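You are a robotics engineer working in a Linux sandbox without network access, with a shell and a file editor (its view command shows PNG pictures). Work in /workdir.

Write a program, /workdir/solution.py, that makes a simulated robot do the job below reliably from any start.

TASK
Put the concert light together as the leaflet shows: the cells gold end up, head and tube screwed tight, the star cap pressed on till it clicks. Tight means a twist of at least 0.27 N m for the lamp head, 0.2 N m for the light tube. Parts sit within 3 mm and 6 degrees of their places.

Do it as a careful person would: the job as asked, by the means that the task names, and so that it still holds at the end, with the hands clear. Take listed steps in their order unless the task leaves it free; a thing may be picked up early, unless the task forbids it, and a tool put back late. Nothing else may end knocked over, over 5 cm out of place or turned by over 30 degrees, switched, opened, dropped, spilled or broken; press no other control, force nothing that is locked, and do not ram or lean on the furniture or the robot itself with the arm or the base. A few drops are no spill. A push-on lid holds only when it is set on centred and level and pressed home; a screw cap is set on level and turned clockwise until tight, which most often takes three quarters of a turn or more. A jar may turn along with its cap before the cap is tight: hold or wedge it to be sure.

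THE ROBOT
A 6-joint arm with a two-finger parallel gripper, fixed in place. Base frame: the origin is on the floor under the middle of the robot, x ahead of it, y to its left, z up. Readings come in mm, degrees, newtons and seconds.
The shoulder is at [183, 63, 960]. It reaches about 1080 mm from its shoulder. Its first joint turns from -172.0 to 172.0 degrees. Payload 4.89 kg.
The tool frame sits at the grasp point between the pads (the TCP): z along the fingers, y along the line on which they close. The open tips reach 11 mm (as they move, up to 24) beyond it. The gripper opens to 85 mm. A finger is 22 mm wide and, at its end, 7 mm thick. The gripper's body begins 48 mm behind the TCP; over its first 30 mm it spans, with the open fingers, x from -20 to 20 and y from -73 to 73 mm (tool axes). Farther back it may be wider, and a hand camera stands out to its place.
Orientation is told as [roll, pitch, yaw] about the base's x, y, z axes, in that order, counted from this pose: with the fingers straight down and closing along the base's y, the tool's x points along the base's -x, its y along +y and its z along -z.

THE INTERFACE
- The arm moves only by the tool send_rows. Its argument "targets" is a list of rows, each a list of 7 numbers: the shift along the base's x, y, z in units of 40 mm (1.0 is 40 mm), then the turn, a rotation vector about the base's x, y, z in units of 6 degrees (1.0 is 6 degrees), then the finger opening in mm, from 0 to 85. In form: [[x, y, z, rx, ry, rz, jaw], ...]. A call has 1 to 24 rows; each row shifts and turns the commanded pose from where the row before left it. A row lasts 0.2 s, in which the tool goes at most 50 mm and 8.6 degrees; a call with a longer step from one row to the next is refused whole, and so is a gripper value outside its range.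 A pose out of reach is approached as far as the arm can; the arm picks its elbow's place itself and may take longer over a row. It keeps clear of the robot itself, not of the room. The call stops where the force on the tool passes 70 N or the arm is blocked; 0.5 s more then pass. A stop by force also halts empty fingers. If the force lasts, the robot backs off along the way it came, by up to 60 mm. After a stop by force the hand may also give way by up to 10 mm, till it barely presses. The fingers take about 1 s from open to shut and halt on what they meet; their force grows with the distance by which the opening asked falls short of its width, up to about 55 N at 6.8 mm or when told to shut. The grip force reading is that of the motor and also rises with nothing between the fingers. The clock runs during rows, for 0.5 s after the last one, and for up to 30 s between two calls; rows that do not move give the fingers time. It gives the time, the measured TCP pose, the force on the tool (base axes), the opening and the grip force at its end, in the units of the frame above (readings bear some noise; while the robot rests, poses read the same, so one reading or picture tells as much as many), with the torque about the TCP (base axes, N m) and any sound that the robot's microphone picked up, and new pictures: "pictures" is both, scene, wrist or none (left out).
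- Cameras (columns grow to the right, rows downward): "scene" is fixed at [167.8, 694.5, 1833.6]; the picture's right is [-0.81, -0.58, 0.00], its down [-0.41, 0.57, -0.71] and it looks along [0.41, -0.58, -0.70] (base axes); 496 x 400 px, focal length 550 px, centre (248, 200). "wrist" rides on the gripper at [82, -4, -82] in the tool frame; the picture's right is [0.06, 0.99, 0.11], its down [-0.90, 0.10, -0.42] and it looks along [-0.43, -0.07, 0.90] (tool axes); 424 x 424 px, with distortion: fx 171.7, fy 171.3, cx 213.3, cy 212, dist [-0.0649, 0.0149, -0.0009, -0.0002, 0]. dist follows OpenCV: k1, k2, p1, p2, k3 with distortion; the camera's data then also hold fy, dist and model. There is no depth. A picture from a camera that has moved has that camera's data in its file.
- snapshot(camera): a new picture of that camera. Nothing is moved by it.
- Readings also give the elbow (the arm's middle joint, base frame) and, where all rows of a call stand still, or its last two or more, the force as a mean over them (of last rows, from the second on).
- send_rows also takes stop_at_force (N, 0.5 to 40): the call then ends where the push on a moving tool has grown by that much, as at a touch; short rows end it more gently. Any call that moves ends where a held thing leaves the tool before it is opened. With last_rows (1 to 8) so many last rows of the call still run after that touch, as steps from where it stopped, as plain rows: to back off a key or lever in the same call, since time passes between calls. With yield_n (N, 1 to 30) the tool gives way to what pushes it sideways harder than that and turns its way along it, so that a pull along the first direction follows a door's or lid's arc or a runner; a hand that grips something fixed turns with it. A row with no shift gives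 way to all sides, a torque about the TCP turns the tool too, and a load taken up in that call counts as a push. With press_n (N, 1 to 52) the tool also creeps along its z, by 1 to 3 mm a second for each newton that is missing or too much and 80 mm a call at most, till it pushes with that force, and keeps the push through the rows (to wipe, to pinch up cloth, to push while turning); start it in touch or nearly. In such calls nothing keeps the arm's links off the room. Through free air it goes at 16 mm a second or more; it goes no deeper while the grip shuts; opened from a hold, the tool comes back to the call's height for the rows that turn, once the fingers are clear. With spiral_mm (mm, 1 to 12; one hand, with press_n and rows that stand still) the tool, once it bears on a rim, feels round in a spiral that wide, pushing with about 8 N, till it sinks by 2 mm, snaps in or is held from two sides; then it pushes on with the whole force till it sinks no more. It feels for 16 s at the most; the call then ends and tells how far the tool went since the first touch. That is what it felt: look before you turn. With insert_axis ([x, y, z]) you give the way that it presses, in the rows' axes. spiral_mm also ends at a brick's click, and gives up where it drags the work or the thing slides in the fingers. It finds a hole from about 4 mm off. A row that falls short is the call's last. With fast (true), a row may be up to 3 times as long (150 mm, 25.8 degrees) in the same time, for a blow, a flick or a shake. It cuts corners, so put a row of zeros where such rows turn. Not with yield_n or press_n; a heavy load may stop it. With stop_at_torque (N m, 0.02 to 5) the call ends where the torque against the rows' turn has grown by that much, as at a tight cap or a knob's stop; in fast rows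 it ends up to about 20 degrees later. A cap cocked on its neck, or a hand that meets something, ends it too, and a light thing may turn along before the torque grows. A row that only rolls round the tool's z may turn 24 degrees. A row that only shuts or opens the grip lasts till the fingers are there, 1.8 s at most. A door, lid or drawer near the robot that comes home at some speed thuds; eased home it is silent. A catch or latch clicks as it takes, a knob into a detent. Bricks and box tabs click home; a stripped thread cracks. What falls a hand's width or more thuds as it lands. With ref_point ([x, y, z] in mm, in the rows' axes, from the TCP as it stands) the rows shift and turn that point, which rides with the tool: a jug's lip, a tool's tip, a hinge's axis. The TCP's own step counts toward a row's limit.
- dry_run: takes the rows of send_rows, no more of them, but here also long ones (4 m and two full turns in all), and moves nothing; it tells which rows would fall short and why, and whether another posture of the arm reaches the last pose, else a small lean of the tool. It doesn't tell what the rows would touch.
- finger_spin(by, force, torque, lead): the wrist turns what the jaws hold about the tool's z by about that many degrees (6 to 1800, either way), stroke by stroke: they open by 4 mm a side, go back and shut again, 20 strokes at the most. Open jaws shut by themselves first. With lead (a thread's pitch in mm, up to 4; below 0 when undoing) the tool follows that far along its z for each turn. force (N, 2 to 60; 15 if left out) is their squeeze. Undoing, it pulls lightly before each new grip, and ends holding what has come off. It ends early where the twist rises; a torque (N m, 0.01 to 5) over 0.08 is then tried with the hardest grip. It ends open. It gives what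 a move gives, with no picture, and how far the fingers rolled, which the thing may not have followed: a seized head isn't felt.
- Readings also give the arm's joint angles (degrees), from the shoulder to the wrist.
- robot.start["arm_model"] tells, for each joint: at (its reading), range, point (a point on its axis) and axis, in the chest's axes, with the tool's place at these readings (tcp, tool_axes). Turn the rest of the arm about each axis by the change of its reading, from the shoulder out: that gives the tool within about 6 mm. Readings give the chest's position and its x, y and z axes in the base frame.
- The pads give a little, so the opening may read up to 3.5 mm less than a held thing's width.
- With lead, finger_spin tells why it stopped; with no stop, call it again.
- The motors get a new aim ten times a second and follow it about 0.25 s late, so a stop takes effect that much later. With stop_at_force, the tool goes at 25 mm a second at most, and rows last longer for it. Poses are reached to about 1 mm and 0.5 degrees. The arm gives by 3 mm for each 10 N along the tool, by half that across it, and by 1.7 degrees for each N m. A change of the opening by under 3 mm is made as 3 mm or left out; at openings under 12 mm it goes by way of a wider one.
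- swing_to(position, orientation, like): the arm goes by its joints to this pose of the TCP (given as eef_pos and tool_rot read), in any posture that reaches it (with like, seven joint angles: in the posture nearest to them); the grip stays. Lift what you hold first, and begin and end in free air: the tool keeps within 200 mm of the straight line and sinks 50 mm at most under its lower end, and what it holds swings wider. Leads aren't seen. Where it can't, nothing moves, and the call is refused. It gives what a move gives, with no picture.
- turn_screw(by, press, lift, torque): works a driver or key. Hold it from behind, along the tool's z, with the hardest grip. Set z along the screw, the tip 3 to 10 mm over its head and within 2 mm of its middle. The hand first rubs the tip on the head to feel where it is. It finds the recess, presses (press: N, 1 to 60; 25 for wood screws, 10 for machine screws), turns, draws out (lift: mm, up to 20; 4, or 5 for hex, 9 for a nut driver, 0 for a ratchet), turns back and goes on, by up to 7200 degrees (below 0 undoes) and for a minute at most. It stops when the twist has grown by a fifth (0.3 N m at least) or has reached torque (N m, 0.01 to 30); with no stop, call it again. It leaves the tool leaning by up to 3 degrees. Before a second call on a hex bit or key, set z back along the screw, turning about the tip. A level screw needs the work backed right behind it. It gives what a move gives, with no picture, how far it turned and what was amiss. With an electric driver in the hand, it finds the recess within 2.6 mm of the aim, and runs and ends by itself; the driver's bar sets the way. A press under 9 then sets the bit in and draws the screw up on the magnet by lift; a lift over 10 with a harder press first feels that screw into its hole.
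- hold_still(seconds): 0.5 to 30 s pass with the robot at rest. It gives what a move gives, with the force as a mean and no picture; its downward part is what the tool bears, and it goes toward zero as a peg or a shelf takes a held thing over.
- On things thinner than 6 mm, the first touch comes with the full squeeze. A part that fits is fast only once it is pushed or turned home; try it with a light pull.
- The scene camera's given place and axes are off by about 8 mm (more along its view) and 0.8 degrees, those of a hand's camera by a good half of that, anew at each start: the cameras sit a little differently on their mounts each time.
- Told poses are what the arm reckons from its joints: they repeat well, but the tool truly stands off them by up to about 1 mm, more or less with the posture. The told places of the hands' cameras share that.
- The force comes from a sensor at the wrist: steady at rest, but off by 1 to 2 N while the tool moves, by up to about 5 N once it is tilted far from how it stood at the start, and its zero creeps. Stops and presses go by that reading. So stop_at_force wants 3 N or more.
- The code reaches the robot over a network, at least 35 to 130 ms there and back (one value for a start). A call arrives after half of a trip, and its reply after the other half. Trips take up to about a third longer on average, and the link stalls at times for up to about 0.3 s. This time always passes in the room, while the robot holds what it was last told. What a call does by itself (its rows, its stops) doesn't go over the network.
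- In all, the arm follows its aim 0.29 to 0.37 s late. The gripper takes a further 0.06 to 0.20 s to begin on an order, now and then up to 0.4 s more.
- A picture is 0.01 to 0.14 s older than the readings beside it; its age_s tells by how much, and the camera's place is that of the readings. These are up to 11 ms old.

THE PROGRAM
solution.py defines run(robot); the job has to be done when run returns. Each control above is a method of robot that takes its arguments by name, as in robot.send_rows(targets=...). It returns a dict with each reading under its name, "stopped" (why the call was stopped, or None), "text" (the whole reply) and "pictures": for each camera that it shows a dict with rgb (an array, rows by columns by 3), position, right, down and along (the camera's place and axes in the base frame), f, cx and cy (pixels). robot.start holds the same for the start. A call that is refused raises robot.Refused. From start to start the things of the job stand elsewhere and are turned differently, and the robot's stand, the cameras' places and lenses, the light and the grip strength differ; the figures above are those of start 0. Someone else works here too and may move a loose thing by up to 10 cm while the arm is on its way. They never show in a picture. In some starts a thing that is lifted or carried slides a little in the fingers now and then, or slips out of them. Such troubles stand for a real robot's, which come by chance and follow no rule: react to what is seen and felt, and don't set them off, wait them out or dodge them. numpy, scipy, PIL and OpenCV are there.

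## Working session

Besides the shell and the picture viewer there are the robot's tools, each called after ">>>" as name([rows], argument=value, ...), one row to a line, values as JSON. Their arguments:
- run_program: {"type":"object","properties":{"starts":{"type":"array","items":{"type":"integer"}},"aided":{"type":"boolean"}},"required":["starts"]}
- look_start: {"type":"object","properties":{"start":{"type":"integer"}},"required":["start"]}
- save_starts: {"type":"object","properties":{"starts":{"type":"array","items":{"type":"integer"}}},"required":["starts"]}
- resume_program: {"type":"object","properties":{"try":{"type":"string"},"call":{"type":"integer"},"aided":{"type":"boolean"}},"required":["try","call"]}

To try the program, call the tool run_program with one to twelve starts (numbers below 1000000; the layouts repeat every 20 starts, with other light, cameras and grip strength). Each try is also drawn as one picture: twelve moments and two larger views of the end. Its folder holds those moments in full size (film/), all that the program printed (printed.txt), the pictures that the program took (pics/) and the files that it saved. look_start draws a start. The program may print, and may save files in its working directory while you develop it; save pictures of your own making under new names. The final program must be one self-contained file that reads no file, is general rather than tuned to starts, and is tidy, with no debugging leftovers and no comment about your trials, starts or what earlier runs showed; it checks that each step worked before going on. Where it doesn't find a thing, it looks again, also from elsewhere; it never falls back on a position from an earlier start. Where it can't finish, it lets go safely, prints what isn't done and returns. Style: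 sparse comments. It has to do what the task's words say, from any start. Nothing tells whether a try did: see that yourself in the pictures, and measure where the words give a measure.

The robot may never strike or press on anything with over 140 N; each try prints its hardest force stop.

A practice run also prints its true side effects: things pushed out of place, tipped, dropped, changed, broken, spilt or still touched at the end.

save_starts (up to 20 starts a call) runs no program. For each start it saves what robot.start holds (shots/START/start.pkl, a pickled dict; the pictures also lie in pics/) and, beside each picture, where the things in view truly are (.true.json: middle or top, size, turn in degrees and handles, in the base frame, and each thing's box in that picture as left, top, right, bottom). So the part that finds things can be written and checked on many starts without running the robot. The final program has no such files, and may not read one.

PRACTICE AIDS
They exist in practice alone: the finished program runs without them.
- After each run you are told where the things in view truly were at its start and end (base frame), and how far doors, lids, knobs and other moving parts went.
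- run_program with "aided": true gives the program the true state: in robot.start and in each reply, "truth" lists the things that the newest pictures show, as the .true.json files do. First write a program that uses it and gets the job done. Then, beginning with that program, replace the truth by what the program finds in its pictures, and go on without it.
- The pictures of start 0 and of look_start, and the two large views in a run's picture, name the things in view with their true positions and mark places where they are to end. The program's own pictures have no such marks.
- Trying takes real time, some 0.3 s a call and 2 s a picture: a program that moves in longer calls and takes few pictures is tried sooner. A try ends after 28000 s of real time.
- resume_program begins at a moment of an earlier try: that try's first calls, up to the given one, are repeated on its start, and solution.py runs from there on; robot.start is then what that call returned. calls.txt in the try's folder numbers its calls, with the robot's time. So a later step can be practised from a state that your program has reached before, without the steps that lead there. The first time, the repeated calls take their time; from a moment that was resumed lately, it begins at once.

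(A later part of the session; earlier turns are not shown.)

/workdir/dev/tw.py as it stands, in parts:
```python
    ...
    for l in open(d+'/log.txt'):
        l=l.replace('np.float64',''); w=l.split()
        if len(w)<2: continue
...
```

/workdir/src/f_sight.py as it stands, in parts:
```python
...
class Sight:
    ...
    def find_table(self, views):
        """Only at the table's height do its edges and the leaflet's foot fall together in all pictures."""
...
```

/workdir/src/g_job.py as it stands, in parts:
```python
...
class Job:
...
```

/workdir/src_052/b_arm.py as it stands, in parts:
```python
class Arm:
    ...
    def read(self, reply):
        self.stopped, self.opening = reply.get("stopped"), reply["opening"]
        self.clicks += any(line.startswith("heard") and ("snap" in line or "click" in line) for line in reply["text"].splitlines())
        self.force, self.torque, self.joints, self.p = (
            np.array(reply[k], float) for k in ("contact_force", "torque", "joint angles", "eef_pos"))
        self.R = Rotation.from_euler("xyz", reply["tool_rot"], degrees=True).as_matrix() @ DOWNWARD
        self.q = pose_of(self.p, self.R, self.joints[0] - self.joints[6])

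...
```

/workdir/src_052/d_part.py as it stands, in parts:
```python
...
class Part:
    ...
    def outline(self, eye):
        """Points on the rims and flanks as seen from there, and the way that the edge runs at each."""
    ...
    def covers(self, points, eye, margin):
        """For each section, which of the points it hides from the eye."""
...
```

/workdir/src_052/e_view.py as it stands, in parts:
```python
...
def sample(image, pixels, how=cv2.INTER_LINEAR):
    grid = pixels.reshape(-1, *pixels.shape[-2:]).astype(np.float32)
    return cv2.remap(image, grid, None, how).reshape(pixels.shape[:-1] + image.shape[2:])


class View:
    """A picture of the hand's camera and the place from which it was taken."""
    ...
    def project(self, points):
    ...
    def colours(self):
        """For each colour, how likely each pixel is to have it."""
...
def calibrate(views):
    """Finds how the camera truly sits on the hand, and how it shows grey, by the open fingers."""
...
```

```bash
cd /workdir && cat dev/hooks.py dev/lib.py build.sh; ls runs/090_start2 | head -50; sed 's/np.float64//g; s/array//g' runs/090_start2/log.txt | head -60
```

```text
# ---- development hooks ----
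import pickle as _pk, sys as _sys, time as _time, traceback as _tb
np.set_printoptions(precision=2, suppress=True, linewidth=200)
_LOG = open('log.txt', 'w'); _CALLS = open('moves.txt', 'w')
def log(*a):
    print(f'[{_Spy.n}]', *a, file=_LOG, flush=True)
_NAMES = {'cell': 'slim cell', 'rod': 'glitter rod', 'head': 'lamp head', 'tube': 'light tube', 'cap': 'star cap', 'grip': 'light grip'}
def err(sight, part):
    T = [t for t in _Spy.truth or [] if t['name'] == _NAMES[part.kind]]
    if not T: return ''
    t = min(T, key=lambda t: norm(t['centre'] - part.middle))
    return 'err %s tilt %d' % ((part.middle - t['centre']).round(1), t['tilt'])
def rel(arm, kind):
    if not _Spy.truth: return ''
    names = {'head': ('lamp head', 'light grip'), 'tube': ('light tube', 'lamp head')}[kind]
    T = {t['name']: t for t in arm.robot._r.snapshot(camera='wrist').get('truth') or []}
    _Spy.n += 1
    if not all(n in T for n in names): return 'rel ?'
    return 'rel %d low %d' % (wrap(T[names[0]]['yaw'] - T[names[1]]['yaw']), T[names[1]]['yaw'])
_MODEL = {'at': [-2.1, 2.77, 0.0, 91.45, 94.26, 90.01, -2.01], 'range': [[-170.0, 170.0], [-95.0, 112.0], [0.0, 0.0], [2.0, 164.0], [-66.0, 273.0], [-170.0, 170.0], [-175.0, 175.0]], 'point': [[60.0, 0.0, 0.0], [65.1, 137.9, 0.0], [65.1, 137.9, 0.0], [80.8, 6.2, 424.5], [471.4, -8.1, 395.7], [476.1, 118.8, 395.7], [576.1, 115.1, 295.7]], 'axis': [[0.0, 0.0, 1.0], [0.0367, 0.9993, 0.0], [0.0, 0.0, 0.0], [0.0367, 0.9993, 0.0], [-0.0367, -0.9993, 0.0], [-0.9993, 0.0367, -0.0008], [0.0008, -0.0002, -1.0]], 'slides': [False, False, False, False, False, False, False], 'tcp': [576.2, 115.1, 153.7], 'tool_axes': [[-1.0, 0.0016, -0.0008], [0.0016, 1.0, -0.0002], [0.0008, -0.0002, -1.0]]}
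class _Spy:
    n = 0; truth = None
    def __init__(s, r):
        s._r = r; s.start = dict(r.start); s.start.setdefault('arm_model', _MODEL); s.Refused = r.Refused; s.last = r.start; s.k = 0
    def __getattr__(s, name):
        f = getattr(s._r, name)
        def call(**kw):
            r = f(**kw); _Spy.n += 1
            st = [fr.name for fr in _tb.extract_stack() if fr.filename == _tb.extract_stack()[-1].filename or True]
            st = [n for n in st[st.index('run') + 2:-1] if n not in ('send', 'look', 'attempt', 'look_from', '<lambda>', '<listcomp>')]
            if 'eef_pos' in r:
                s.last = r
                extra = [l[:90] for l in r['text'].split('\n') if l.split(':')[0] not in ('time', 'eef_pos', 'tool_rot', 'contact_force', 'torque', 'opening', 'grasp_force', 'joint angles', 'elbow', 'chest position', 'chest axes', 'mean force', "joints allow a turn about the tool's z of")]
                print(_Spy.n, '.'.join(st), r['time'], r['eef_pos'], r['tool_rot'], 'F', r['contact_force'], 'T', r['torque'], 'o', r['opening'], extra or '', file=_CALLS, flush=True)
                for l in extra:
                    if l.startswith('heard'): log('   ', l)
            if 'wrist' in (r.get('pictures') or {}):
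                _pk.dump(dict(pic=r['pictures']['wrist'], p=np.array(s.last['eef_pos']), R=Rotation.from_euler('xyz', s.last['tool_rot'], degrees=True).as_matrix() @ DOWNWARD,
                              truth=r.get('truth'), opening=s.last['opening'], stack=st, call=_Spy.n), open(f"{s.k:03d}_{'.'.join(st[:3])}.pkl", 'wb'))
                s.k += 1
                _Spy.truth = r.get('truth')
            return r
        return call
_run = run
def run(robot):
    t = _time.process_time()
    try:
        _run(_Spy(robot))
    finally:
        log('cpu', round(_time.process_time() - t))
import pickle,glob,sys,time,os,json
from types import SimpleNamespace as NS
from PIL import Image
for f in ('a_head','b_arm','c_room','d_part','e_view','f_sight'):
    if os.path.exists(f'/workdir/src/{f}.py'): exec(compile(open(f'/workdir/src/{f}.py').read(),f,'exec'))
np.set_printoptions(precision=2,suppress=True,linewidth=200)
RUNS=sorted(glob.glob('/workdir/runs/04[23]_*'),key=lambda s:int(s.split('start')[1]))
def log(*a): pass
def load(f,mount=np.zeros(6),grey=None):
    d=pickle.load(open(f,'rb'))
    v=View(d['pic'],NS(p=d['p'],R=d['R'],opening=d['opening']),mount,grey); v.truth=d['truth']; v.file=f
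    return v
def files(run,pat): return sorted(glob.glob(f'{run}/*{pat}*.pkl'))
def save(rows,name='m1'):
    w=max(r.shape[1] for r in rows)
    Image.fromarray(np.vstack([np.pad(r,((0,0),(0,w-r.shape[1]),(0,0))) for r in rows]).astype(np.uint8)).save(f'/workdir/pics/{name}.png')
MOUNT=pickle.load(open('/workdir/dev/mounts2.pkl','rb'))
NAMES = {'cell': 'slim cell', 'rod': 'glitter rod', 'head': 'lamp head', 'tube': 'light tube', 'cap': 'star cap', 'grip': 'light grip'}
def views(r,pat): return [load(f,*MOUNT[r]) for f in files(r,pat)]
def truth(V,name): 
    for v in V[::-1]:
        T=[t for t in v.truth if t['name']==NAMES.get(name,name)]
        if T: return T
def crop(v,c,half,size=200,marks=None,gamma=.7):
    p=v.project(np.array(c,float)); h=half*v.K[0,0]/((c-v.eye)@v.frame[2]); k=size/2/h
    A=np.array([[k,0,size/2-.5-k*p[0]],[0,k,size/2-.5-k*p[1]]])
    im=cv2.warpAffine((255*(v.rgb/255)**gamma).astype(np.uint8),A,(size,size),flags=cv2.INTER_CUBIC)
    if marks is not None:
        for x,y in (v.project(marks)*k+A[:,2]).round().astype(int):
            if 0<=x<size-1 and 0<=y<size-1: im[y:y+1+(size>250),x:x+1+(size>250)]=[255,255,0]
    return im
def scale_of(r):
    V=views(r,'survey'); return sum(max(truth(V,k)[0]['size']) for k in ('tube','rod','grip','cell holder'))/(108+95+90+170)
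def tpart(t,kind,s):
    c=np.array(t['centre']); lying=t['tilt']>45
    axis=heading(t['yaw']-90.) if lying else UP
    c[2]=(c[2]+sum(t['foot_top_z']))/3
    return Part(kind,c-axis*{'cell':44,'rod':95,'head':44,'tube':108,'cap':18,'grip':90}[kind]*s/2,axis,s,t['yaw']+90,s*{'cell':18,'rod':18,'grip':36}.get(kind,0))
def shown_pts(p,v,others=()):
    P=p.outline(v.eye)[0]; h=p.covers(P,v.eye,-.15).any(0)|((P-p.foot)@p.axis<p.sunk-.01)
    for o in others: h|=o.covers(P,v.eye,.8).any(0)
    return P[~h&(sample(v.free,v.project(P))>.99)]
PATS=(('grip','fit_cell.measure'),('cell','fit_cell.take.find'),('head','fit_head.take.find'),('rod','fit_rod.take.find'),('tube','fit_tube.take.find'),('cap','fit_cap.take.find'))
#!/bin/bash
# build.sh dev|final
cd /workdir
if [ "$1" = final ]; then cat src/[a-g]_*.py | grep -v '^ *log(' > solution.py; else cat src/[a-g]_*.py $2 dev/hooks.py > solution.py; fi
python -m py_compile solution.py && wc solution.py
000_prepare.survey.pkl
001_prepare.survey.pkl
002_prepare.survey.pkl
003_prepare.survey.pkl
004_prepare.survey.pkl
005_prepare.survey.pkl
006_prepare.survey.pkl
007_prepare.survey.pkl
008_prepare.survey.pkl
009_prepare.survey.pkl
010_prepare.survey.pkl
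011_prepare.survey.pkl
012_prepare.ready.find.pkl
013_prepare.ready.find.pkl
014_prepare.ready.find.pkl
015_prepare.ready.pick.pkl
016_prepare.ready.pick.pkl
017_prepare.ready.find.pkl
018_prepare.ready.find.pkl
019_prepare.ready.find.pkl
020_prepare.ready.find.pkl
021_prepare.ready.find.pkl
022_prepare.ready.find.pkl
023_prepare.ready.find.pkl
024_prepare.ready.find.pkl
025_prepare.ready.find.pkl
026_prepare.ready.find.pkl
027_prepare.ready.find.pkl
028_prepare.ready.find.pkl
029_prepare.ready.find.pkl
030_prepare.ready.find.pkl
031_prepare.ready.find.pkl
032_prepare.ready.find.pkl
033_prepare.ready.find.pkl
034_prepare.ready.find.pkl
035_prepare.ready.find.pkl
036_prepare.ready.find.pkl
037_prepare.ready.find.pkl
038_prepare.ready.find.pkl
039_prepare.ready.find.pkl
040_prepare.ready.find.pkl
041_prepare.survey.pkl
042_prepare.survey.pkl
043_prepare.survey.pkl
044_prepare.survey.pkl
045_prepare.survey.pkl
046_prepare.survey.pkl
047_prepare.ready.find.pkl
048_prepare.ready.find.pkl
049_prepare.ready.find.pkl
[18]    spot ['grip'] [((0.53), ([ 558.9, -267.5,  784.1]), ([0., 0., 1.]))]
[18]    spot ['head'] [((0.74), ([ 643.6, -516.9,  762.6]), ([ 0.53, -0.85,  0.  ])), ((0.62), ([ 354.5, -577.4,  765. ]), ([ 0.,  0., -1.]))]
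[18] SETBACK the grip and the lamp head were not both found
[38]    spot ['grip'] [((0.87), ([ 558.3, -268.2,  792.6]), ([0., 0., 1.]))]
[38]    spot ['head'] [((0.75), ([ 644.3, -519.2,  759.9]), ([ 0.58, -0.81,  0.  ])), ((0.7), ([ 638.3, -509.3,  767. ]), ([ 0.,  0., -1.]))]
[38]    spot ['grip'] [((1.01), ([897.2, -38.1, 793.2]), ([0., 0., 1.])), ((0.92), ([ 559.4, -268.4,  783.6]), ([0., 0., 1.]))]
[38]    spot ['head'] [((0.86), ([ 645.8, -520.9,  759.6]), ([ 0.58, -0.81,  0.  ])), ((0.74), ([ 639.4, -511.5,  763.4]), ([ 0.,  0., -1.]))]
[38] bearings [-1.05  3.9  -4.57 -0.23 -0.27 -0.05] scale 0.936 table 745.2
[38]    spot ['head'] [((0.91), ([ 646. , -521. ,  759.4]), ([ 0.59, -0.81,  0.  ])), ((0.71), ([ 642.1, -515.3,  760.3]), ([ 0.,  0., -1.]))]
[38]    spot ['tube'] [((0.92), ([ 492.7, -356.5,  757.3]), ([-1.  ,  0.02,  0.  ])), ((0.49), ([ 476.8, -356.4,  795. ]), ([ 0.,  0., -1.]))]
[38]    spot ['cap'] [((1.19), ([ 349.8, -581.1,  752.7]), ([0., 0., 1.])), ((1.01), ([ 349.7, -583.3,  754.2]), ([ 0.,  0., -1.]))]
[38]    spot ['rod'] [((0.97), ([576.8, -74.7, 786.3]), ([0., 0., 1.]))]
[38]    spot ['cell 1', 'cell 2', 'cell 3'] [((0.43), ([750.3, 340.7, 768.6]), ([0., 0., 1.]))]
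[51]    spot ['tube'] [((0.93), ([ 494.1, -353.5,  756. ]), ([-1.  ,  0.02,  0.  ])), ((0.47), ([ 501.4, -356.6,  795.6]), ([ 0.,  0., -1.]))]
[51] found tube err [-1.9  1.5  4. ] tilt 90
[51] rearrange tube [ 467.02 -353.07  765.52   -0.79  -44.99 -181.  ] 51.46261400666941 -45 [ 474.98 -411.96  822.8   -38.17  -23.83  -58.03]
[56]    still [-0.34 -1.49  0.  ] 0.58 [0.76]
[62]    still [-0.54 -1.66  0.  ] 0.54 [0.75]
[63]    gripped tube 32.0 of 31.5 [48.58  0.12 61.43] [-0.71 -0.   -0.7 ]
[69]    set down -6.5016511576250196 [-0.1 -0.4  1.3] stopped in row 14: the force on the tool changed by as much as was asked; the commanded pose now lies on the row's line, as far along as the tool got
[80]    spot ['tube'] [((0.63), ([ 481.8, -421.8,  795.1]), ([ 0.,  0., -1.])), ((0.53), ([ 481.9, -421.8,  789.1]), ([0., 0., 1.]))]
[98]    spot ['head'] [((0.9), ([ 646. , -521.1,  759.5]), ([ 0.43, -0.91,  0.  ])), ((0.69), ([ 648.7, -524.7,  757.2]), ([0., 0., 1.]))]
[98]    spot ['tube'] [((0.7), ([ 482.8, -421.9,  797.8]), ([ 0.,  0., -1.])), ((-0.03), ([ 483. , -421.8,  783.7]), ([0., 0., 1.]))]
[98]    spot ['cap'] [((0.99), ([ 349.9, -586.2,  748.5]), ([ 0.,  0., -1.])), ((0.78), ([ 355.9, -583.4,  760.8]), ([-0.98, -0.2 ,  0.  ]))]
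[98]    spot ['rod'] [((0.94), ([577. , -74.5, 786.9]), ([0., 0., 1.]))]
[98]    spot ['cell 1', 'cell 2', 'cell 3'] [((0.41), ([764.5, 341. , 768.5]), ([0., 0., 1.]))]
[107]    spot ['tube'] [((0.64), ([ 481.8, -421.8,  795.8]), ([ 0.,  0., -1.])), ((0.53), ([ 481.8, -421.8,  789.2]), ([0., 0., 1.]))]
[125]    spot ['head'] [((0.83), ([ 357.4, -580.6,  765.7]), ([ 0.,  0., -1.])), ((0.8), ([ 645.6, -521.9,  759.2]), ([ 0.64, -0.77,  0.  ]))]
[125]    spot ['tube'] [((0.64), ([ 482.6, -421.2,  799. ]), ([ 0.,  0., -1.])), ((0.6), ([ 482.6, -420.4,  792.5]), ([0., 0., 1.]))]
[125]    spot ['cap'] [((0.92), ([ 643.5, -519.1,  753.8]), ([ 0.,  0., -1.])), ((0.88), ([ 638.9, -515.3,  760.1]), ([-0.07,  1.  ,  0.  ]))]
[125]    spot ['rod'] [((0.98), ([576.6, -75. , 786. ]), ([0., 0., 1.])), ((0.42), ([579.6, -76.6, 775.4]), ([-0.72,  0.69,  0.  ]))]
[125]    spot ['cell 1', 'cell 2', 'cell 3'] [((0.98), ([ 974.8, -174.9,  771.4]), ([ 1.  , -0.03,  0.  ])), ((0.29), ([ 876.8, -104.1,  752.6]), ([0.18, 0.98, 0.  ]))]
[143]    spot ['head'] [((0.85), ([ 646.3, -520.6,  761.9]), ([ 0.55, -0.83,  0.  ])), ((0.8), ([ 358. , -574.7,  765.1]), ([ 0.,  0., -1.]))]
[143]    spot ['tube'] [((0.63), ([ 482.8, -421.8,  797.7]), ([ 0.,  0., -1.])), ((0.49), ([ 482.5, -421.4,  790.6]), ([0., 0., 1.]))]
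[143]    spot ['cap'] [((1.02), ([ 350.2, -585.9,  749. ]), ([ 0.,  0., -1.])), ((0.98), ([ 350.5, -584.7,  745.4]), ([0., 0., 1.]))]
[143]    spot ['rod'] [((0.9), ([576.4, -75. , 785.9]), ([0., 0., 1.]))]
[143]    spot ['cell 1', 'cell 2', 'cell 3'] []
[143] SETBACK the tube was not found
[163]    spot ['head'] [((0.97), ([ 645. , -520.9,  760.2]), ([ 0.62, -0.79,  0.  ])), ((0.94), ([ 647.7, -524.1,  759.1]), ([0., 0., 1.]))]
[163]    spot ['tube'] [((0.68), ([ 482.9, -421.8,  798.9]), ([ 0.,  0., -1.])), ((0.58), ([ 926.3, -547.6,  761. ]), ([ 0.64, -0.77,  0.  ]))]
[163]    spot ['cap'] [((1.21), ([ 349. , -581.9,  752.7]), ([0., 0., 1.])), ((1.03), ([ 349.4, -584.2,  754. ]), ([ 0.,  0., -1.]))]
[163]    spot ['rod'] [((0.95), ([576.9, -74.8, 785.5]), ([0., 0., 1.])), ((0.37), ([577.2, -73.9, 771.6]), ([-0.65,  0.76,  0.  ]))]
[163]    spot ['cell 1', 'cell 2', 'cell 3'] []
[172]    spot ['tube'] [((0.64), ([ 481.8, -421.8,  795.5]), ([ 0.,  0., -1.])), ((0.51), ([ 481.8, -421.8,  789.1]), ([0., 0., 1.]))]
[190]    spot ['head'] [((0.83), ([ 645.7, -521.4,  758.5]), ([ 0.41, -0.91,  0.  ])), ((0.67), ([ 648.4, -524.4,  757.1]), ([0., 0., 1.]))]
[190]    spot ['tube'] [((0.68), ([ 482.7, -421.5,  797.6]), ([ 0.,  0., -1.])), ((-0.06), ([ 482.8, -421.5,  783.6]), ([0., 0., 1.]))]
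[190]    spot ['cap'] [((0.96), ([ 349.9, -585.9,  747.8]), ([ 0.,  0., -1.])), ((0.82), ([ 348.8, -578.2,  762.3]), ([0.28, 0.96, 0.  ]))]
[190]    spot ['rod'] [((0.94), ([576.6, -74.5, 786.6]), ([0., 0., 1.]))]
[190]    spot ['cell 1', 'cell 2', 'cell 3'] [((0.42), ([778.7, 337.4, 768.6]), ([0., 0., 1.]))]
[199]    spot ['tube'] [((0.5), ([ 481.7, -421.9,  789.1]), ([0., 0., 1.])), ((0.47), ([ 481.8, -421.9,  789.5]), ([ 0.,  0., -1.]))]
[217]    spot ['head'] [((0.72), ([ 646.5, -521.2,  759.5]), ([ 0.9 , -0.44,  0.  ])), ((0.71), ([ 648.7, -524.7,  756.6]), ([0., 0., 1.]))]
[217]    spot ['tube'] [((0.48), ([ 483.8, -426.3,  793.7]), ([ 0.,  0., -1.])), ((0.42), ([ 482.3, -421.6,  788.2]), ([0., 0., 1.]))]
[217]    spot ['cap'] [((1.2), ([ 351.7, -583.3,  752.3]), ([0., 0., 1.])), ((1.0), ([ 350.9, -584.6,  754.3]), ([ 0.,  0., -1.]))]
[217]    spot ['rod'] [((0.9), ([576.2, -74.7, 786.4]), ([0., 0., 1.])), ((0.48), ([580. , -74.7, 771.9]), ([0.67, 0.74, 0.  ]))]
[217]    spot ['cell 1', 'cell 2', 'cell 3'] [((0.54), ([ 957.3, -213.7,  770.1]), ([ 0.99, -0.16,  0.  ])), ((0.53), ([ 968.8, -215.1,  750.4]), ([ 0.99, -0.16,  0.  ]))]
[235]    spot ['head'] [((0.84), ([ 355.5, -573.2,  765.4]), ([ 0.,  0., -1.])), ((0.83), ([ 648.3, -519. ,  762. ]), ([-0.14, -0.99,  0.  ]))]
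[235]    spot ['tube'] [((0.61), ([ 482.6, -421.7,  798.6]), ([ 0.,  0., -1.])), ((0.31), ([ 865.5, -587.2,  761.9]), ([ 0.38, -0.92,  0.  ]))]
[235]    spot ['cap'] [((0.97), ([ 643.6, -521.2,  750.3]), ([ 0.,  0., -1.])), ((0.92), ([ 645.1, -511.5,  761.4]), ([0.53, 0.85, 0.  ]))]
[235]    spot ['rod'] [((0.95), ([576.7, -74.8, 786.3]), ([0., 0., 1.]))]
[235]    spot ['cell 1', 'cell 2', 'cell 3'] [((0.46), ([789.1, 345.1, 768.6]), ([0., 0., 1.]))]
```

```bash
cd /workdir && cat > dev/lib2.py <<'E'
import pickle,glob,sys,time,os,json
from types import SimpleNamespace as NS
from PIL import Image
for f in ('a_head','b_arm','c_room','d_part','e_view','f_sight','g_job'):
    exec(compile(open(f'/workdir/src/{f}.py').read(),f,'exec'))
np.set_printoptions(precision=2,suppress=True,linewidth=200)
VERB=[False]
def log(*a):
    if VERB[0]: print(*[str(x).replace('np.float64','').replace('array','') for x in a])
def err(*a): return ''
def load(f,mount=np.zeros(6),grey=None):
    d=pickle.load(open(f,'rb'))
    v=View(d['pic'],NS(p=d['p'],R=d['R'],opening=d['opening']),mount,grey); v.truth=d['truth']; v.file=f
    return v
def files(run,pat=''): return sorted(glob.glob(f'{run}/*{pat}*.pkl'))
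def save(rows,name='m1'):
    w=max(r.shape[1] for r in rows)
    Image.fromarray(np.vstack([np.pad(r,((0,0),(0,w-r.shape[1]),(0,0))) for r in rows]).astype(np.uint8)).save(f'/workdir/pics/{name}.png')
NAMES = {'cell': 'slim cell', 'rod': 'glitter rod', 'head': 'lamp head', 'tube': 'light tube', 'cap': 'star cap', 'grip': 'light grip'}
def truth(V,name):
    best=[]
    for v in V[::-1]:
        T=[t for t in v.truth or [] if t['name']==NAMES.get(name,name)]
        if len(T)>len(best): best=T
    return best
def crop(v,c,half,size=200,marks=None,gamma=.7):
    p=v.project(np.array(c,float)); h=half*v.K[0,0]/((c-v.eye)@v.frame[2]); k=size/2/h
    A=np.array([[k,0,size/2-.5-k*p[0]],[0,k,size/2-.5-k*p[1]]])
    im=cv2.warpAffine((255*(v.rgb/255)**gamma).astype(np.uint8),A,(size,size),flags=cv2.INTER_CUBIC)
    if marks is not None:
        for x,y in (v.project(marks)*k+A[:,2]).round().astype(int):
            if 0<=x<size-1 and 0<=y<size-1: im[y:y+1+(size>250),x:x+1+(size>250)]=[255,255,0]
    return im
def shown_pts(p,v,others=()):
    P=p.outline(v.eye)[0]; h=p.covers(P,v.eye,-.15).any(0)|((P-p.foot)@p.axis<p.sunk-.01)
    for o in others: h|=o.covers(P,v.eye,.8).any(0)
    return P[~h&(sample(v.free,v.project(P))>.99)]
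_MODEL=eval([l for l in open('/workdir/dev/hooks.py') if l.startswith('_MODEL')][0].split('=',1)[1])
def fake_job():
    start={'arm_model':_MODEL,'chest position':[0,0,960.1],'opening':85,'text':'','contact_force':[0,0,0],'torque':[0,0,0],'joint angles':[-62.8,-0.6,0,100.7,100.1,90,-62.8],'eef_pos':[399,-367,1074],'tool_rot':[0,0,0]}
    return Job(NS(start=start))
E
cat > /tmp/a.py <<'E'
exec(open('/workdir/dev/lib2.py').read())
r='/workdir/runs/090_start2'
V=[load(f) for f in files(r)[:12]]
save([np.hstack([v.rgb for v in V[i:i+3]]) for i in (0,3,6,9)])
for k in NAMES: print(k,[(t['centre'],t['size'],t['tilt']) for t in truth(V,k)])
E
OMP_NUM_THREADS=1 python /tmp/a.py; ls runs | tail -60 | tr '\n' ' '; nproc
```

```text
cell [([579.0, 42.0, 762.0], [10.0, 10.0, 43.0], 0), ([578.0, 4.0, 762.0], [10.0, 10.0, 43.0], 0), ([577.0, -35.0, 762.0], [10.0, 10.0, 43.0], 0)]
rod [([577.0, -75.0, 786.0], [15.0, 15.0, 91.0], 0)]
head [([649.0, -525.0, 758.0], [36.0, 36.0, 42.0], 0)]
tube [([496.0, -355.0, 752.0], [34.0, 32.0, 103.0], 90)]
cap [([350.0, -586.0, 745.0], [32.0, 32.0, 17.0], 0)]
grip [([559.0, -268.0, 784.0], [33.0, 33.0, 86.0], 0)]
043_start2 043_start4 043_start7 044_start1 044_start12 044_start4 044_start7 045_start6 046_start6 047_start13 047_start15 048_start6 049_start6 050_start6 051_start18 052_start14 052_start19 053_start14 054_start1 055_start1 056_start1 057_start14 058_start14 059_start14 059_start6 060_start14 060_start6 061_start14 062_start14 063_start14 064_start14 065_start1 066_start14 067_start14 068_start1 069_start7 070_start14 071_start14 072_start14 073_start14 074_start14 075_start14 076_start14 077_start14 078_start14 079_start14 080_start14 081_start14 082_start14 083_start14 084_start14 085_start14 086_start14 087_start14 088_start14 089_start14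 090_start1 090_start14 090_start2 090_start6 2
```

View /workdir/pics/m1.png

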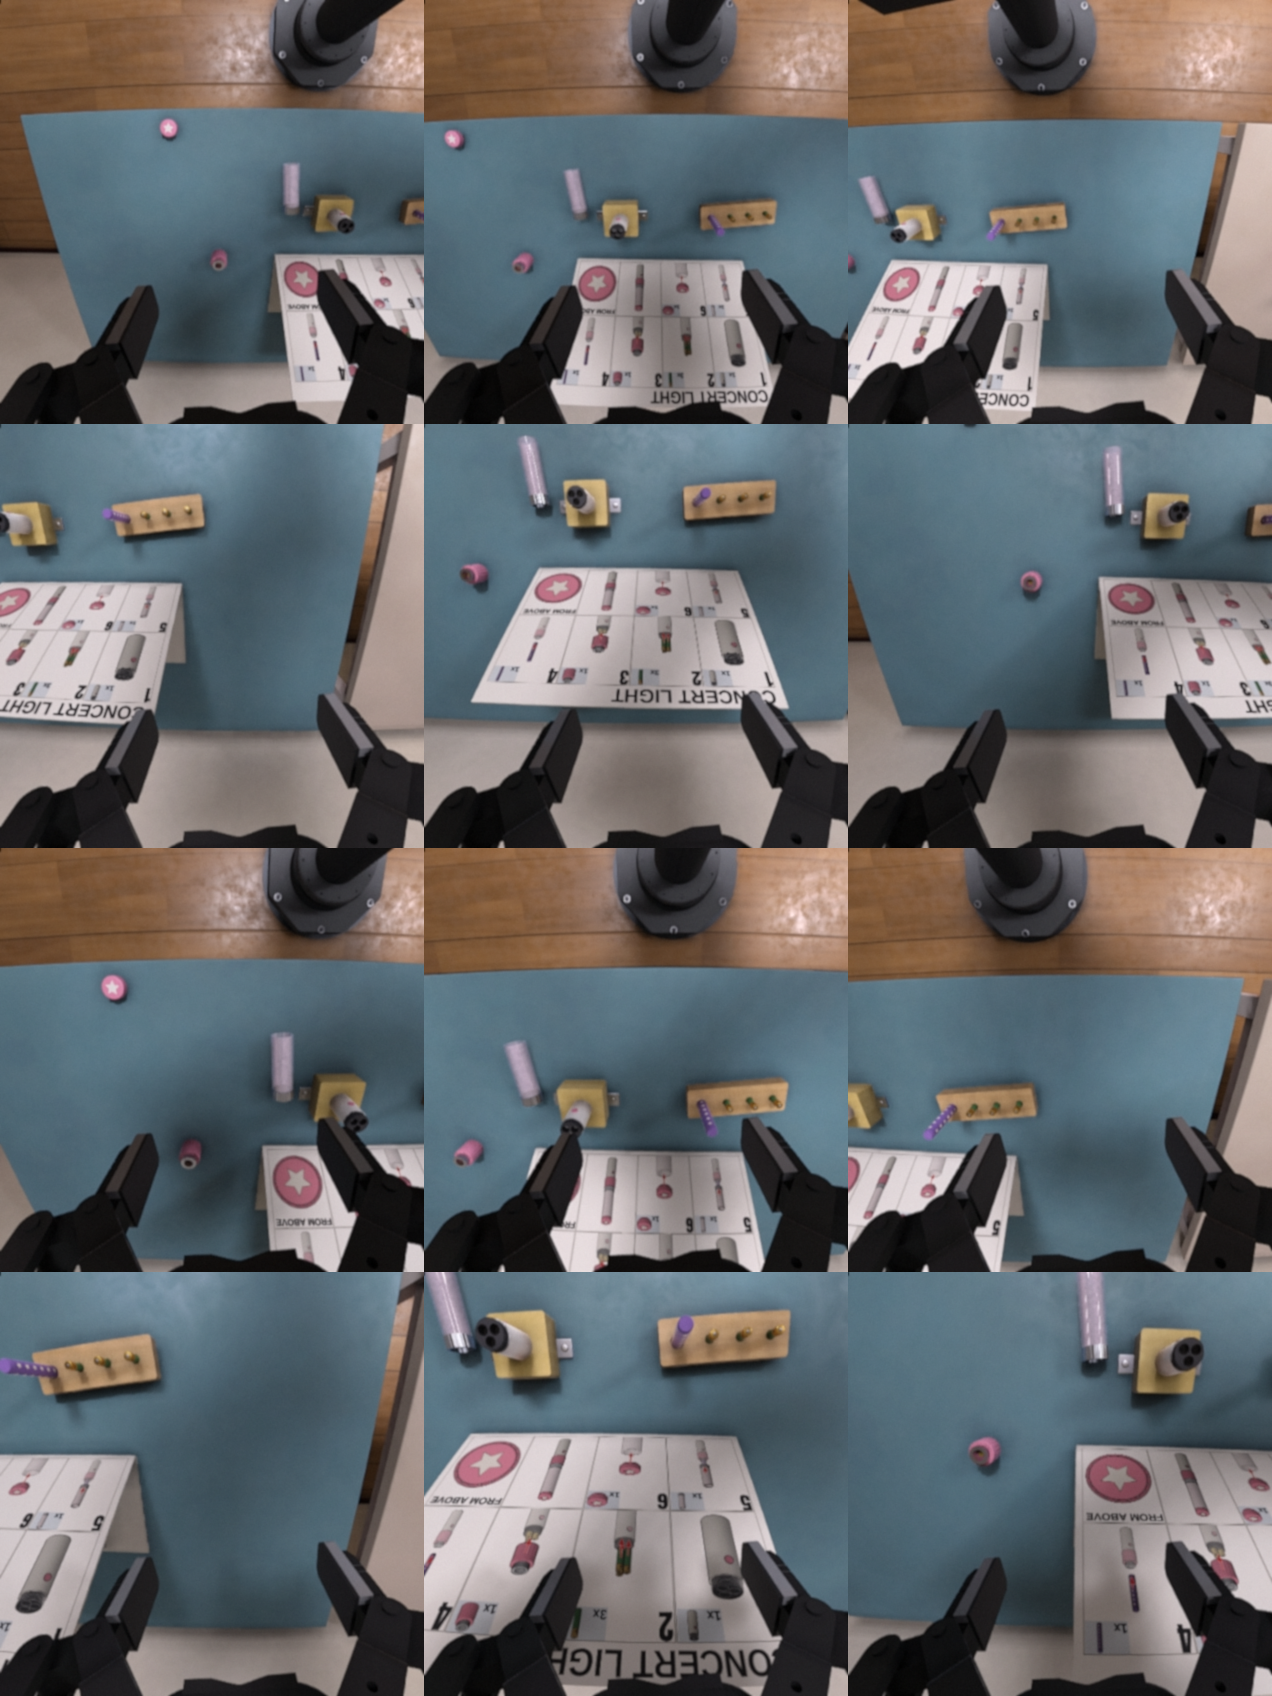

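```bash
cd /workdir && cat > /tmp/a.py <<'E'
exec(open('/workdir/dev/lib2.py').read())
M=pickle.load(open('/workdir/dev/mounts2.pkl','rb'))
for k in M:
    if k.split('start')[1] in ('1','2','6','14','19'): print(k,M[k])
for r in ['090_start1','090_start2','090_start6','090_start14','052_start19']:
    V=[load(f) for f in files('/workdir/runs/'+r)[:6]]
    print(r,calibrate(V), truth(V,'grip')[0]['foot_top_z'], truth(V,'head')[0]['foot_top_z'])
    print(open('/workdir/runs/'+r+'/log.txt').read().split('bearings')[1].split('\n')[0])
E
OMP_NUM_THREADS=1 python /tmp/a.py; sed 's/np.float64//g; s/array//g' runs/090_start6/log.txt | head -24; cat dev/t4.py dev/t6.py dev/fing5.py
```

```text
/workdir/runs/043_start1 (array([ 1.13, -1.01,  4.25,  0.23, -0.13, -0.05]), array([110.07, 104.47, 113.14], dtype=float32))
/workdir/runs/043_start2 (array([-1.18,  3.56, -4.8 , -0.25, -0.23, -0.03]), array([87.97, 83.06, 86.63], dtype=float32))
/workdir/runs/042_start6 (array([-1.62,  3.41, -8.14, -0.07,  0.04, -0.09]), array([98.17, 90.41, 98.94], dtype=float32))
/workdir/runs/042_start14 (array([ 2.6 ,  1.62,  7.97, -0.24,  0.04,  0.15]), array([86.89, 88.83, 90.37], dtype=float32))
/workdir/runs/043_start19 (array([ 1.38,  0.21,  3.08, -0.18, -0.09, -0.54]), array([77.17, 75.31, 78.46], dtype=float32))
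090_start1 (array([ 1.2 , -1.04,  4.51,  0.18, -0.13, -0.07]), array([110.03, 104.48, 113.08], dtype=float32)) [741.0, 830.0] [737.0, 781.0]
 [ 1.2  -1.04  4.51  0.18 -0.13 -0.07] scale 0.989 table 737.6
090_start2 (array([-1.18,  3.64, -4.77, -0.26, -0.22, -0.03]), array([87.88, 83.  , 86.56], dtype=float32)) [740.0, 827.0] [737.0, 779.0]
 [-1.05  3.9  -4.57 -0.23 -0.27 -0.05] scale 0.936 table 745.2
090_start6 (array([-1.62,  3.41, -8.14, -0.07,  0.04, -0.09]), array([98.17, 90.41, 98.94], dtype=float32)) [739.0, 828.0] [735.0, 779.0]
 [-1.62  3.41 -8.14 -0.07  0.04 -0.09] scale 0.982 table 736.0
090_start14 (array([ 2.58,  1.63,  7.96, -0.23,  0.04,  0.15]), array([86.84, 88.82, 90.34], dtype=float32)) [741.0, 832.0] [737.0, 781.0]
 [ 2.58  1.63  7.96 -0.23  0.04  0.15] scale 1.015 table 737.0
052_start19 (array([ 1.41,  0.21,  3.09, -0.18, -0.1 , -0.54]), array([77.17, 75.26, 78.44], dtype=float32)) [753.0, 840.0] [749.0, 792.0]
 [ 1.41  0.21  3.09 -0.18 -0.1  -0.54] scale 0.97 table 748.9
[18]    spot ['grip'] [((1.17), ([ 631.5, -193.4,  783.1]), ([0., 0., 1.])), ((0.41), ([760. , 399.5, 790.3]), ([0., 0., 1.]))]
[18]    spot ['head'] [((0.96), ([ 818.5, -413.4,  757. ]), ([0., 0., 1.])), ((0.85), ([ 820.5, -417.8,  753.5]), ([ 0.61, -0.79,  0.  ]))]
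[18]    spot ['grip'] [((1.36), ([ 631.7, -193.5,  783.4]), ([0., 0., 1.]))]
[18]    spot ['head'] [((1.1), ([ 818.4, -413.4,  757. ]), ([0., 0., 1.])), ((0.98), ([ 820.1, -416.4,  754. ]), ([ 0.37, -0.93,  0.  ]))]
[18] bearings [-1.62  3.41 -8.14 -0.07  0.04 -0.09] scale 0.982 table 736.0
[18]    spot ['head'] [((1.1), ([ 818.4, -413.4,  757. ]), ([0., 0., 1.])), ((0.98), ([ 820.1, -416.4,  754. ]), ([ 0.37, -0.93,  0.  ]))]
[18]    spot ['tube'] [((0.84), ([ 584.5, -548.2,  751.1]), ([-0.64, -0.77,  0.  ])), ((0.35), ([ 580.3, -539.6,  790.4]), ([ 0.,  0., -1.]))]
[18]    spot ['cap'] [((1.3), ([ 525.3, -254.3,  742.8]), ([0., 0., 1.])), ((1.07), ([ 525.1, -254.2,  748.5]), ([ 0.,  0., -1.]))]
[18]    spot ['rod'] [((1.26), ([ 498.9, -113.9,  785.5]), ([0., 0., 1.]))]
[18]    spot ['cell 1', 'cell 2', 'cell 3'] [((1.0), ([543.2, -46.5, 760.3]), ([0., 0., 1.])), ((0.98), ([564.8, -13.5, 760.3]), ([0., 0., 1.])), ((0.89), ([521.7, -79.1, 760.1]), ([0., 0., 1.]))]
[31]    spot ['tube'] [((1.07), ([ 581.4, -546. ,  750.3]), ([-0.68, -0.73,  0.  ])), ((0.39), ([ 575.9, -555.6,  787.4]), ([ 0.,  0., -1.]))]
[31] found tube err [-1.6 -0.  -1.7] tilt 90
[31] rearrange tube [ 562.55 -566.15  759.71   32.84  -30.77 -133.14] 52.99247846831259 -45 [ 505.1  -471.98  816.52  -38.4   -23.46  -58.57]
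[36]    still [0.15 0.89 0.  ] 0.45 [0.62]
[39]    still [0.63 1.02 0.  ] 0.52 [0.6]
[40]    gripped tube 33.1 of 33.0 [50.6   0.03 63.52] [-0.71 -0.   -0.71]
[49]    set down 1.078396368472113 [-0.1  0.   1.2] stopped in row 3: the force on the tool changed by as much as was asked; the commanded pose now lies on the row's line, as far along as the tool got
[60]    spot ['tube'] []
[78]    spot ['head'] [((1.19), ([ 818.8, -413.7,  755.9]), ([0., 0., 1.])), ((0.92), ([ 819.6, -412.9,  755.9]), ([ 0.89, -0.46,  0.  ]))]
[78]    spot ['tube'] [((0.48), ([ 530.3, -502.2,  787.2]), ([ 0.,  0., -1.]))]
[78]    spot ['cap'] [((1.38), ([ 525.2, -254.1,  742.7]), ([0., 0., 1.])), ((1.14), ([ 525.1, -254.1,  748.6]), ([ 0.,  0., -1.]))]
[78]    spot ['rod'] [((1.35), ([ 498.2, -112.5,  785.6]), ([0., 0., 1.]))]
[78]    spot ['cell 1', 'cell 2', 'cell 3'] [((1.23), ([565.6, -13.5, 759.4]), ([0., 0., 1.])), ((1.19), ([543.8, -46.2, 759.6]), ([0., 0., 1.])), ((1.18), ([522.2, -79. , 759.8]), ([0., 0., 1.])), ((0.39), ([ 507.1, -809.6,  760.1]), ([0., 0., 1.]))]
[96]    spot ['head'] [((1.16), ([ 818.3, -413.5,  757. ]), ([0., 0., 1.])), ((1.06), ([ 821.9, -418.3,  751.5]), ([ 0.65, -0.76,  0.  ]))]
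def screwtest(arm, press):
    kind = 'head'
    T = {t['name']: t for t in arm.robot._r.snapshot(camera='wrist')['truth']}; _Spy.n += 1
    c = np.array(T['lamp head']['centre']) - UP * 4
    log('start', rel(arm, kind))
    y0 = arm.square(c) + 150
    q = pose(c + UP * 11, y0)
    tw = lambda: round(-(arm.torque - zero[1]) @ arm.R[:, 2], 2)
    for rep in range(5):
        arm.grip(52)
        arm.roll(arm.q[5] - y0)
        arm.settle(q, 0.5)
        zero = arm.force, arm.torque
        arm.grip(0)
        if rep == 4: break
        arm.press(press)
        arm.roll(300, 15, press_n=press); log('stroke', tw(), rel(arm, kind))
        arm.ease(zero[0])
    pivot = c - UP * 86
    side = heading(arm.q[5] + 40)
    for k in range(8):
        for _ in range(14):
            if -(arm.force - zero[0]) @ unit(side - arm.R[:, 2] * (side @ arm.R[:, 2])) > 8 or norm(arm.q[3:5]) > 10: break
            arm.send([np.r_[0, 0, 0, np.cross(UP, side) * 1.0], np.zeros(6)], ref_point=list(pivot - arm.p), press_n=30)
        arm.roll(15, 3, press_n=30)
        log('lean', round(norm(arm.q[3:5]), 1), ((arm.force - zero[0]) @ arm.R).round(), 'tw', tw(), rel(arm, kind))
    arm.move(pose(q[:3], arm.q[5]), step=4)
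    arm.ease(zero[0])
    arm.grip(60); arm.lift(100); log(rel(arm, kind))

def run(robot):
    job = Job(robot); arm = job.arm
    if arm.opening < 45 and arm.opening > 30:
        arm.jaw = 30
        return screwtest(arm, 8)
    if arm.opening < 5:
        arm.jaw = 0
        arm.lift(20)
        g = [t for t in robot._r.snapshot(camera='wrist')['truth'] if t['name'] == 'light grip'][0]; _Spy.n += 1
        for k in range(3):
            a = g['yaw'] + 90 + 120 * k
            q = pose(np.array([*g['centre'][:2], g['foot_top_z'][1] + 12 + 23.5 + 8]) + 15 * heading(a), wrap(a, -30, 180))
            arm.move(q); arm.settle(q); arm.lower(14); z = arm.p[2]
            arm.press(52, 12); log('pressed', z, arm.p[2] - z); arm.lift(30)
        arm.lift(60)
    job.sight.circle = lambda top: (job.room.travel(pose(top + UP * 100, 0), 85), job.sight.look())
    job.sight.survey()
    grip = job.sight.measure("grip")
    job.insert(job.take("head"), grip.top, 8 * grip.scale, 13)
    screwtest(arm, 30)
def run(robot):
    arm = Arm(robot); kind = 'head'
    T = {t['name']: t for t in robot._r.snapshot(camera='wrist')['truth']}
    c = np.array(T['lamp head']['centre'])
    log('start', rel(arm, kind))
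    q = pose(c + UP * 10, arm.square(c) + 90)
    arm.move(shifted(q, UP * 50)); arm.move(q, step=5); arm.settle(q, 0.5)
    zero = arm.force, arm.torque
    tw = lambda: round(-(arm.torque - zero[1]) @ arm.R[:, 2], 2)
    arm.grip(0)
    pivot = c - UP * 86
    side = heading(arm.q[5] + 40)
    for k in range(6):
        for _ in range(14):
            if -(arm.force - zero[0]) @ unit(side - arm.R[:, 2] * (side @ arm.R[:, 2])) > 8 or norm(arm.q[3:5]) > 10: break
            arm.send([np.r_[0, 0, 0, np.cross(UP, side) * 1.0], np.zeros(6)], ref_point=list(pivot - arm.p), press_n=30)
        arm.roll(12, 3, press_n=30)
        log('lean', round(norm(arm.q[3:5]), 1), ((arm.force - zero[0]) @ arm.R).round(), 'tw', tw(), rel(arm, kind))
    arm.move(pose(q[:3], arm.q[5]), step=4)
    arm.ease(zero[0])
    arm.grip(60); arm.lift(100); log(rel(arm, kind))
from lib import *
import copy
M=pickle.load(open('mounts.pkl','rb')); E,mj=pickle.load(open('fing.pkl','rb'))
FINGER_EDGES = [((-10.9, 42.7, -23.5), (-10.9, 42.7, 4.5)), ((10.25, 43.5, 8.6), (10.25, 47.5, 8.95)),
                ((11.05, 49.2, -24.0), (11.05, 49.2, -6.0)), ((11.15, 43.95, -23.0), (11.15, 43.95, 6.0)),
                ((11.55, 44.7, -26.8), (11.55, 47.6, -26.8)), ((-5.9, 42.7, 11.2), (6.1, 42.4, 10.55)),
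                ((10.7, 8.5, -48.6), (10.7, 14.0, -48.6)),((17.35,44.5,-49.4),(17.35,39.1,-55.8))]
def fingers(views, FE):
    view = copy.copy(views[0])
    view.smooth = np.mean([v.smooth for v in views], axis=0)
    ends = np.concatenate([np.multiply(FE, [1, s, 1]) for s in (1, -1)]) @ view.R.T + view.p
    points = [np.linspace(a, b, int(norm(b - a)) + 2) for a, b in ends]
    points, ahead = np.concatenate([p[:-1] for p in points]), np.concatenate([p[1:] for p in points])
    slope = cv2.GaussianBlur(np.hypot(*np.gradient(np.log(view.smooth.mean(2) + 20))), (0, 0), 1.0)
    shifts = np.mgrid[-13:14, -13:14, -18:19:2].reshape(3, -1).T
    best = sample(slope, view.project(points[::2] - (shifts @ view.frame)[:, None])).sum(1).argmax()
    mount = np.r_[shifts[best], 0.0, 0.0, 0.0]
    def lines(view, change):
        view.remount(mount + change)
        return view.project(points), view.project(ahead)
    for reach in (3,1.5):
        change, support = snap([view], lines, lambda v, c: np.ones(len(points), bool), np.diag([3, 3, 3, .5, .5, .5]), reach)
        mount = mount + change
    return mount, support
for FE in (FINGER_EDGES[:7],FINGER_EDGES):
  D=[]
  for r,m in zip(RUNS,mj):
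    V=[load(f) for f in files(r,'survey')[:6]]; t=time.time()
    mount,s=fingers(V,FE); D.append(mount-m)
    print(r[-7:],mount-m,round(s,2),round(time.time()-t,2))
  print(np.std(D,0))
```

```bash
cd /workdir && cat > /tmp/a.py <<'E'
exec(open('/workdir/dev/lib2.py').read())
rows=[]
for r,n in [('090_start6',11),('090_start2',17),('090_start1',11),('090_start14',11)]:
    F=files('/workdir/runs/'+r)
    m,g=calibrate([load(f) for f in F[:6]])
    V=[load(f,m,g) for f in F[n:n+3]]
    print([os.path.basename(v.file) for v in V])
    t=truth(V,'tube')[0]; print(t)
    row=[]
    for v in V:
        row.append(crop(v,np.array(t['centre']),70,200))
    for v in V:
        w=copy(v); w.rgb=np.stack([v.colours['lilac'],v.colours['grey'],v.colours['blue']],-1)*255
        row.append(crop(w,np.array(t['centre']),70,200,gamma=1))
    rows.append(np.hstack(row))
    J=fake_job(); S=J.sight
    for k in (0,6):
        if 'survey' in F[k]:
            S.find_table([load(f,m,g) for f in F[k:k+6]]); print(r,'table',J.room.table,truth(V,'tube')[0]['foot_top_z'])
save(rows)
E
OMP_NUM_THREADS=1 python /tmp/a.py
```

```text
['011_prepare.ready.find.pkl', '012_prepare.ready.find.pkl', '013_prepare.ready.find.pkl']
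{'name': 'light tube', 'centre': [524.0, -500.0, 789.0], 'size': [34.0, 33.0, 106.0], 'yaw': 32.0, 'tilt': 0, 'foot_top_z': [735.0, 842.0]}
090_start6 table 738.1 [735.0, 842.0]
['017_prepare.ready.find.pkl', '018_prepare.ready.find.pkl', '019_prepare.ready.find.pkl']
{'name': 'light tube', 'centre': [482.0, -421.0, 788.0], 'size': [34.0, 32.0, 103.0], 'yaw': 32.0, 'tilt': 0, 'foot_top_z': [737.0, 840.0]}
090_start2 table 746.1 [737.0, 840.0]
090_start2 table 744.1 [737.0, 840.0]
['011_prepare.ready.find.pkl', '012_prepare.ready.find.pkl', '013_prepare.ready.find.pkl']
{'name': 'light tube', 'centre': [510.0, -511.0, 791.0], 'size': [35.0, 33.0, 107.0], 'yaw': 7.0, 'tilt': 0, 'foot_top_z': [737.0, 844.0]}
090_start1 table 742.1 [737.0, 844.0]
['011_prepare.ready.find.pkl', '012_prepare.ready.find.pkl', '013_prepare.ready.find.pkl']
{'name': 'light tube', 'centre': [541.0, -360.0, 792.0], 'size': [36.0, 34.0, 110.0], 'yaw': 41.0, 'tilt': 0, 'foot_top_z': [737.0, 846.0]}
090_start14 table 738.1 [737.0, 846.0]
```

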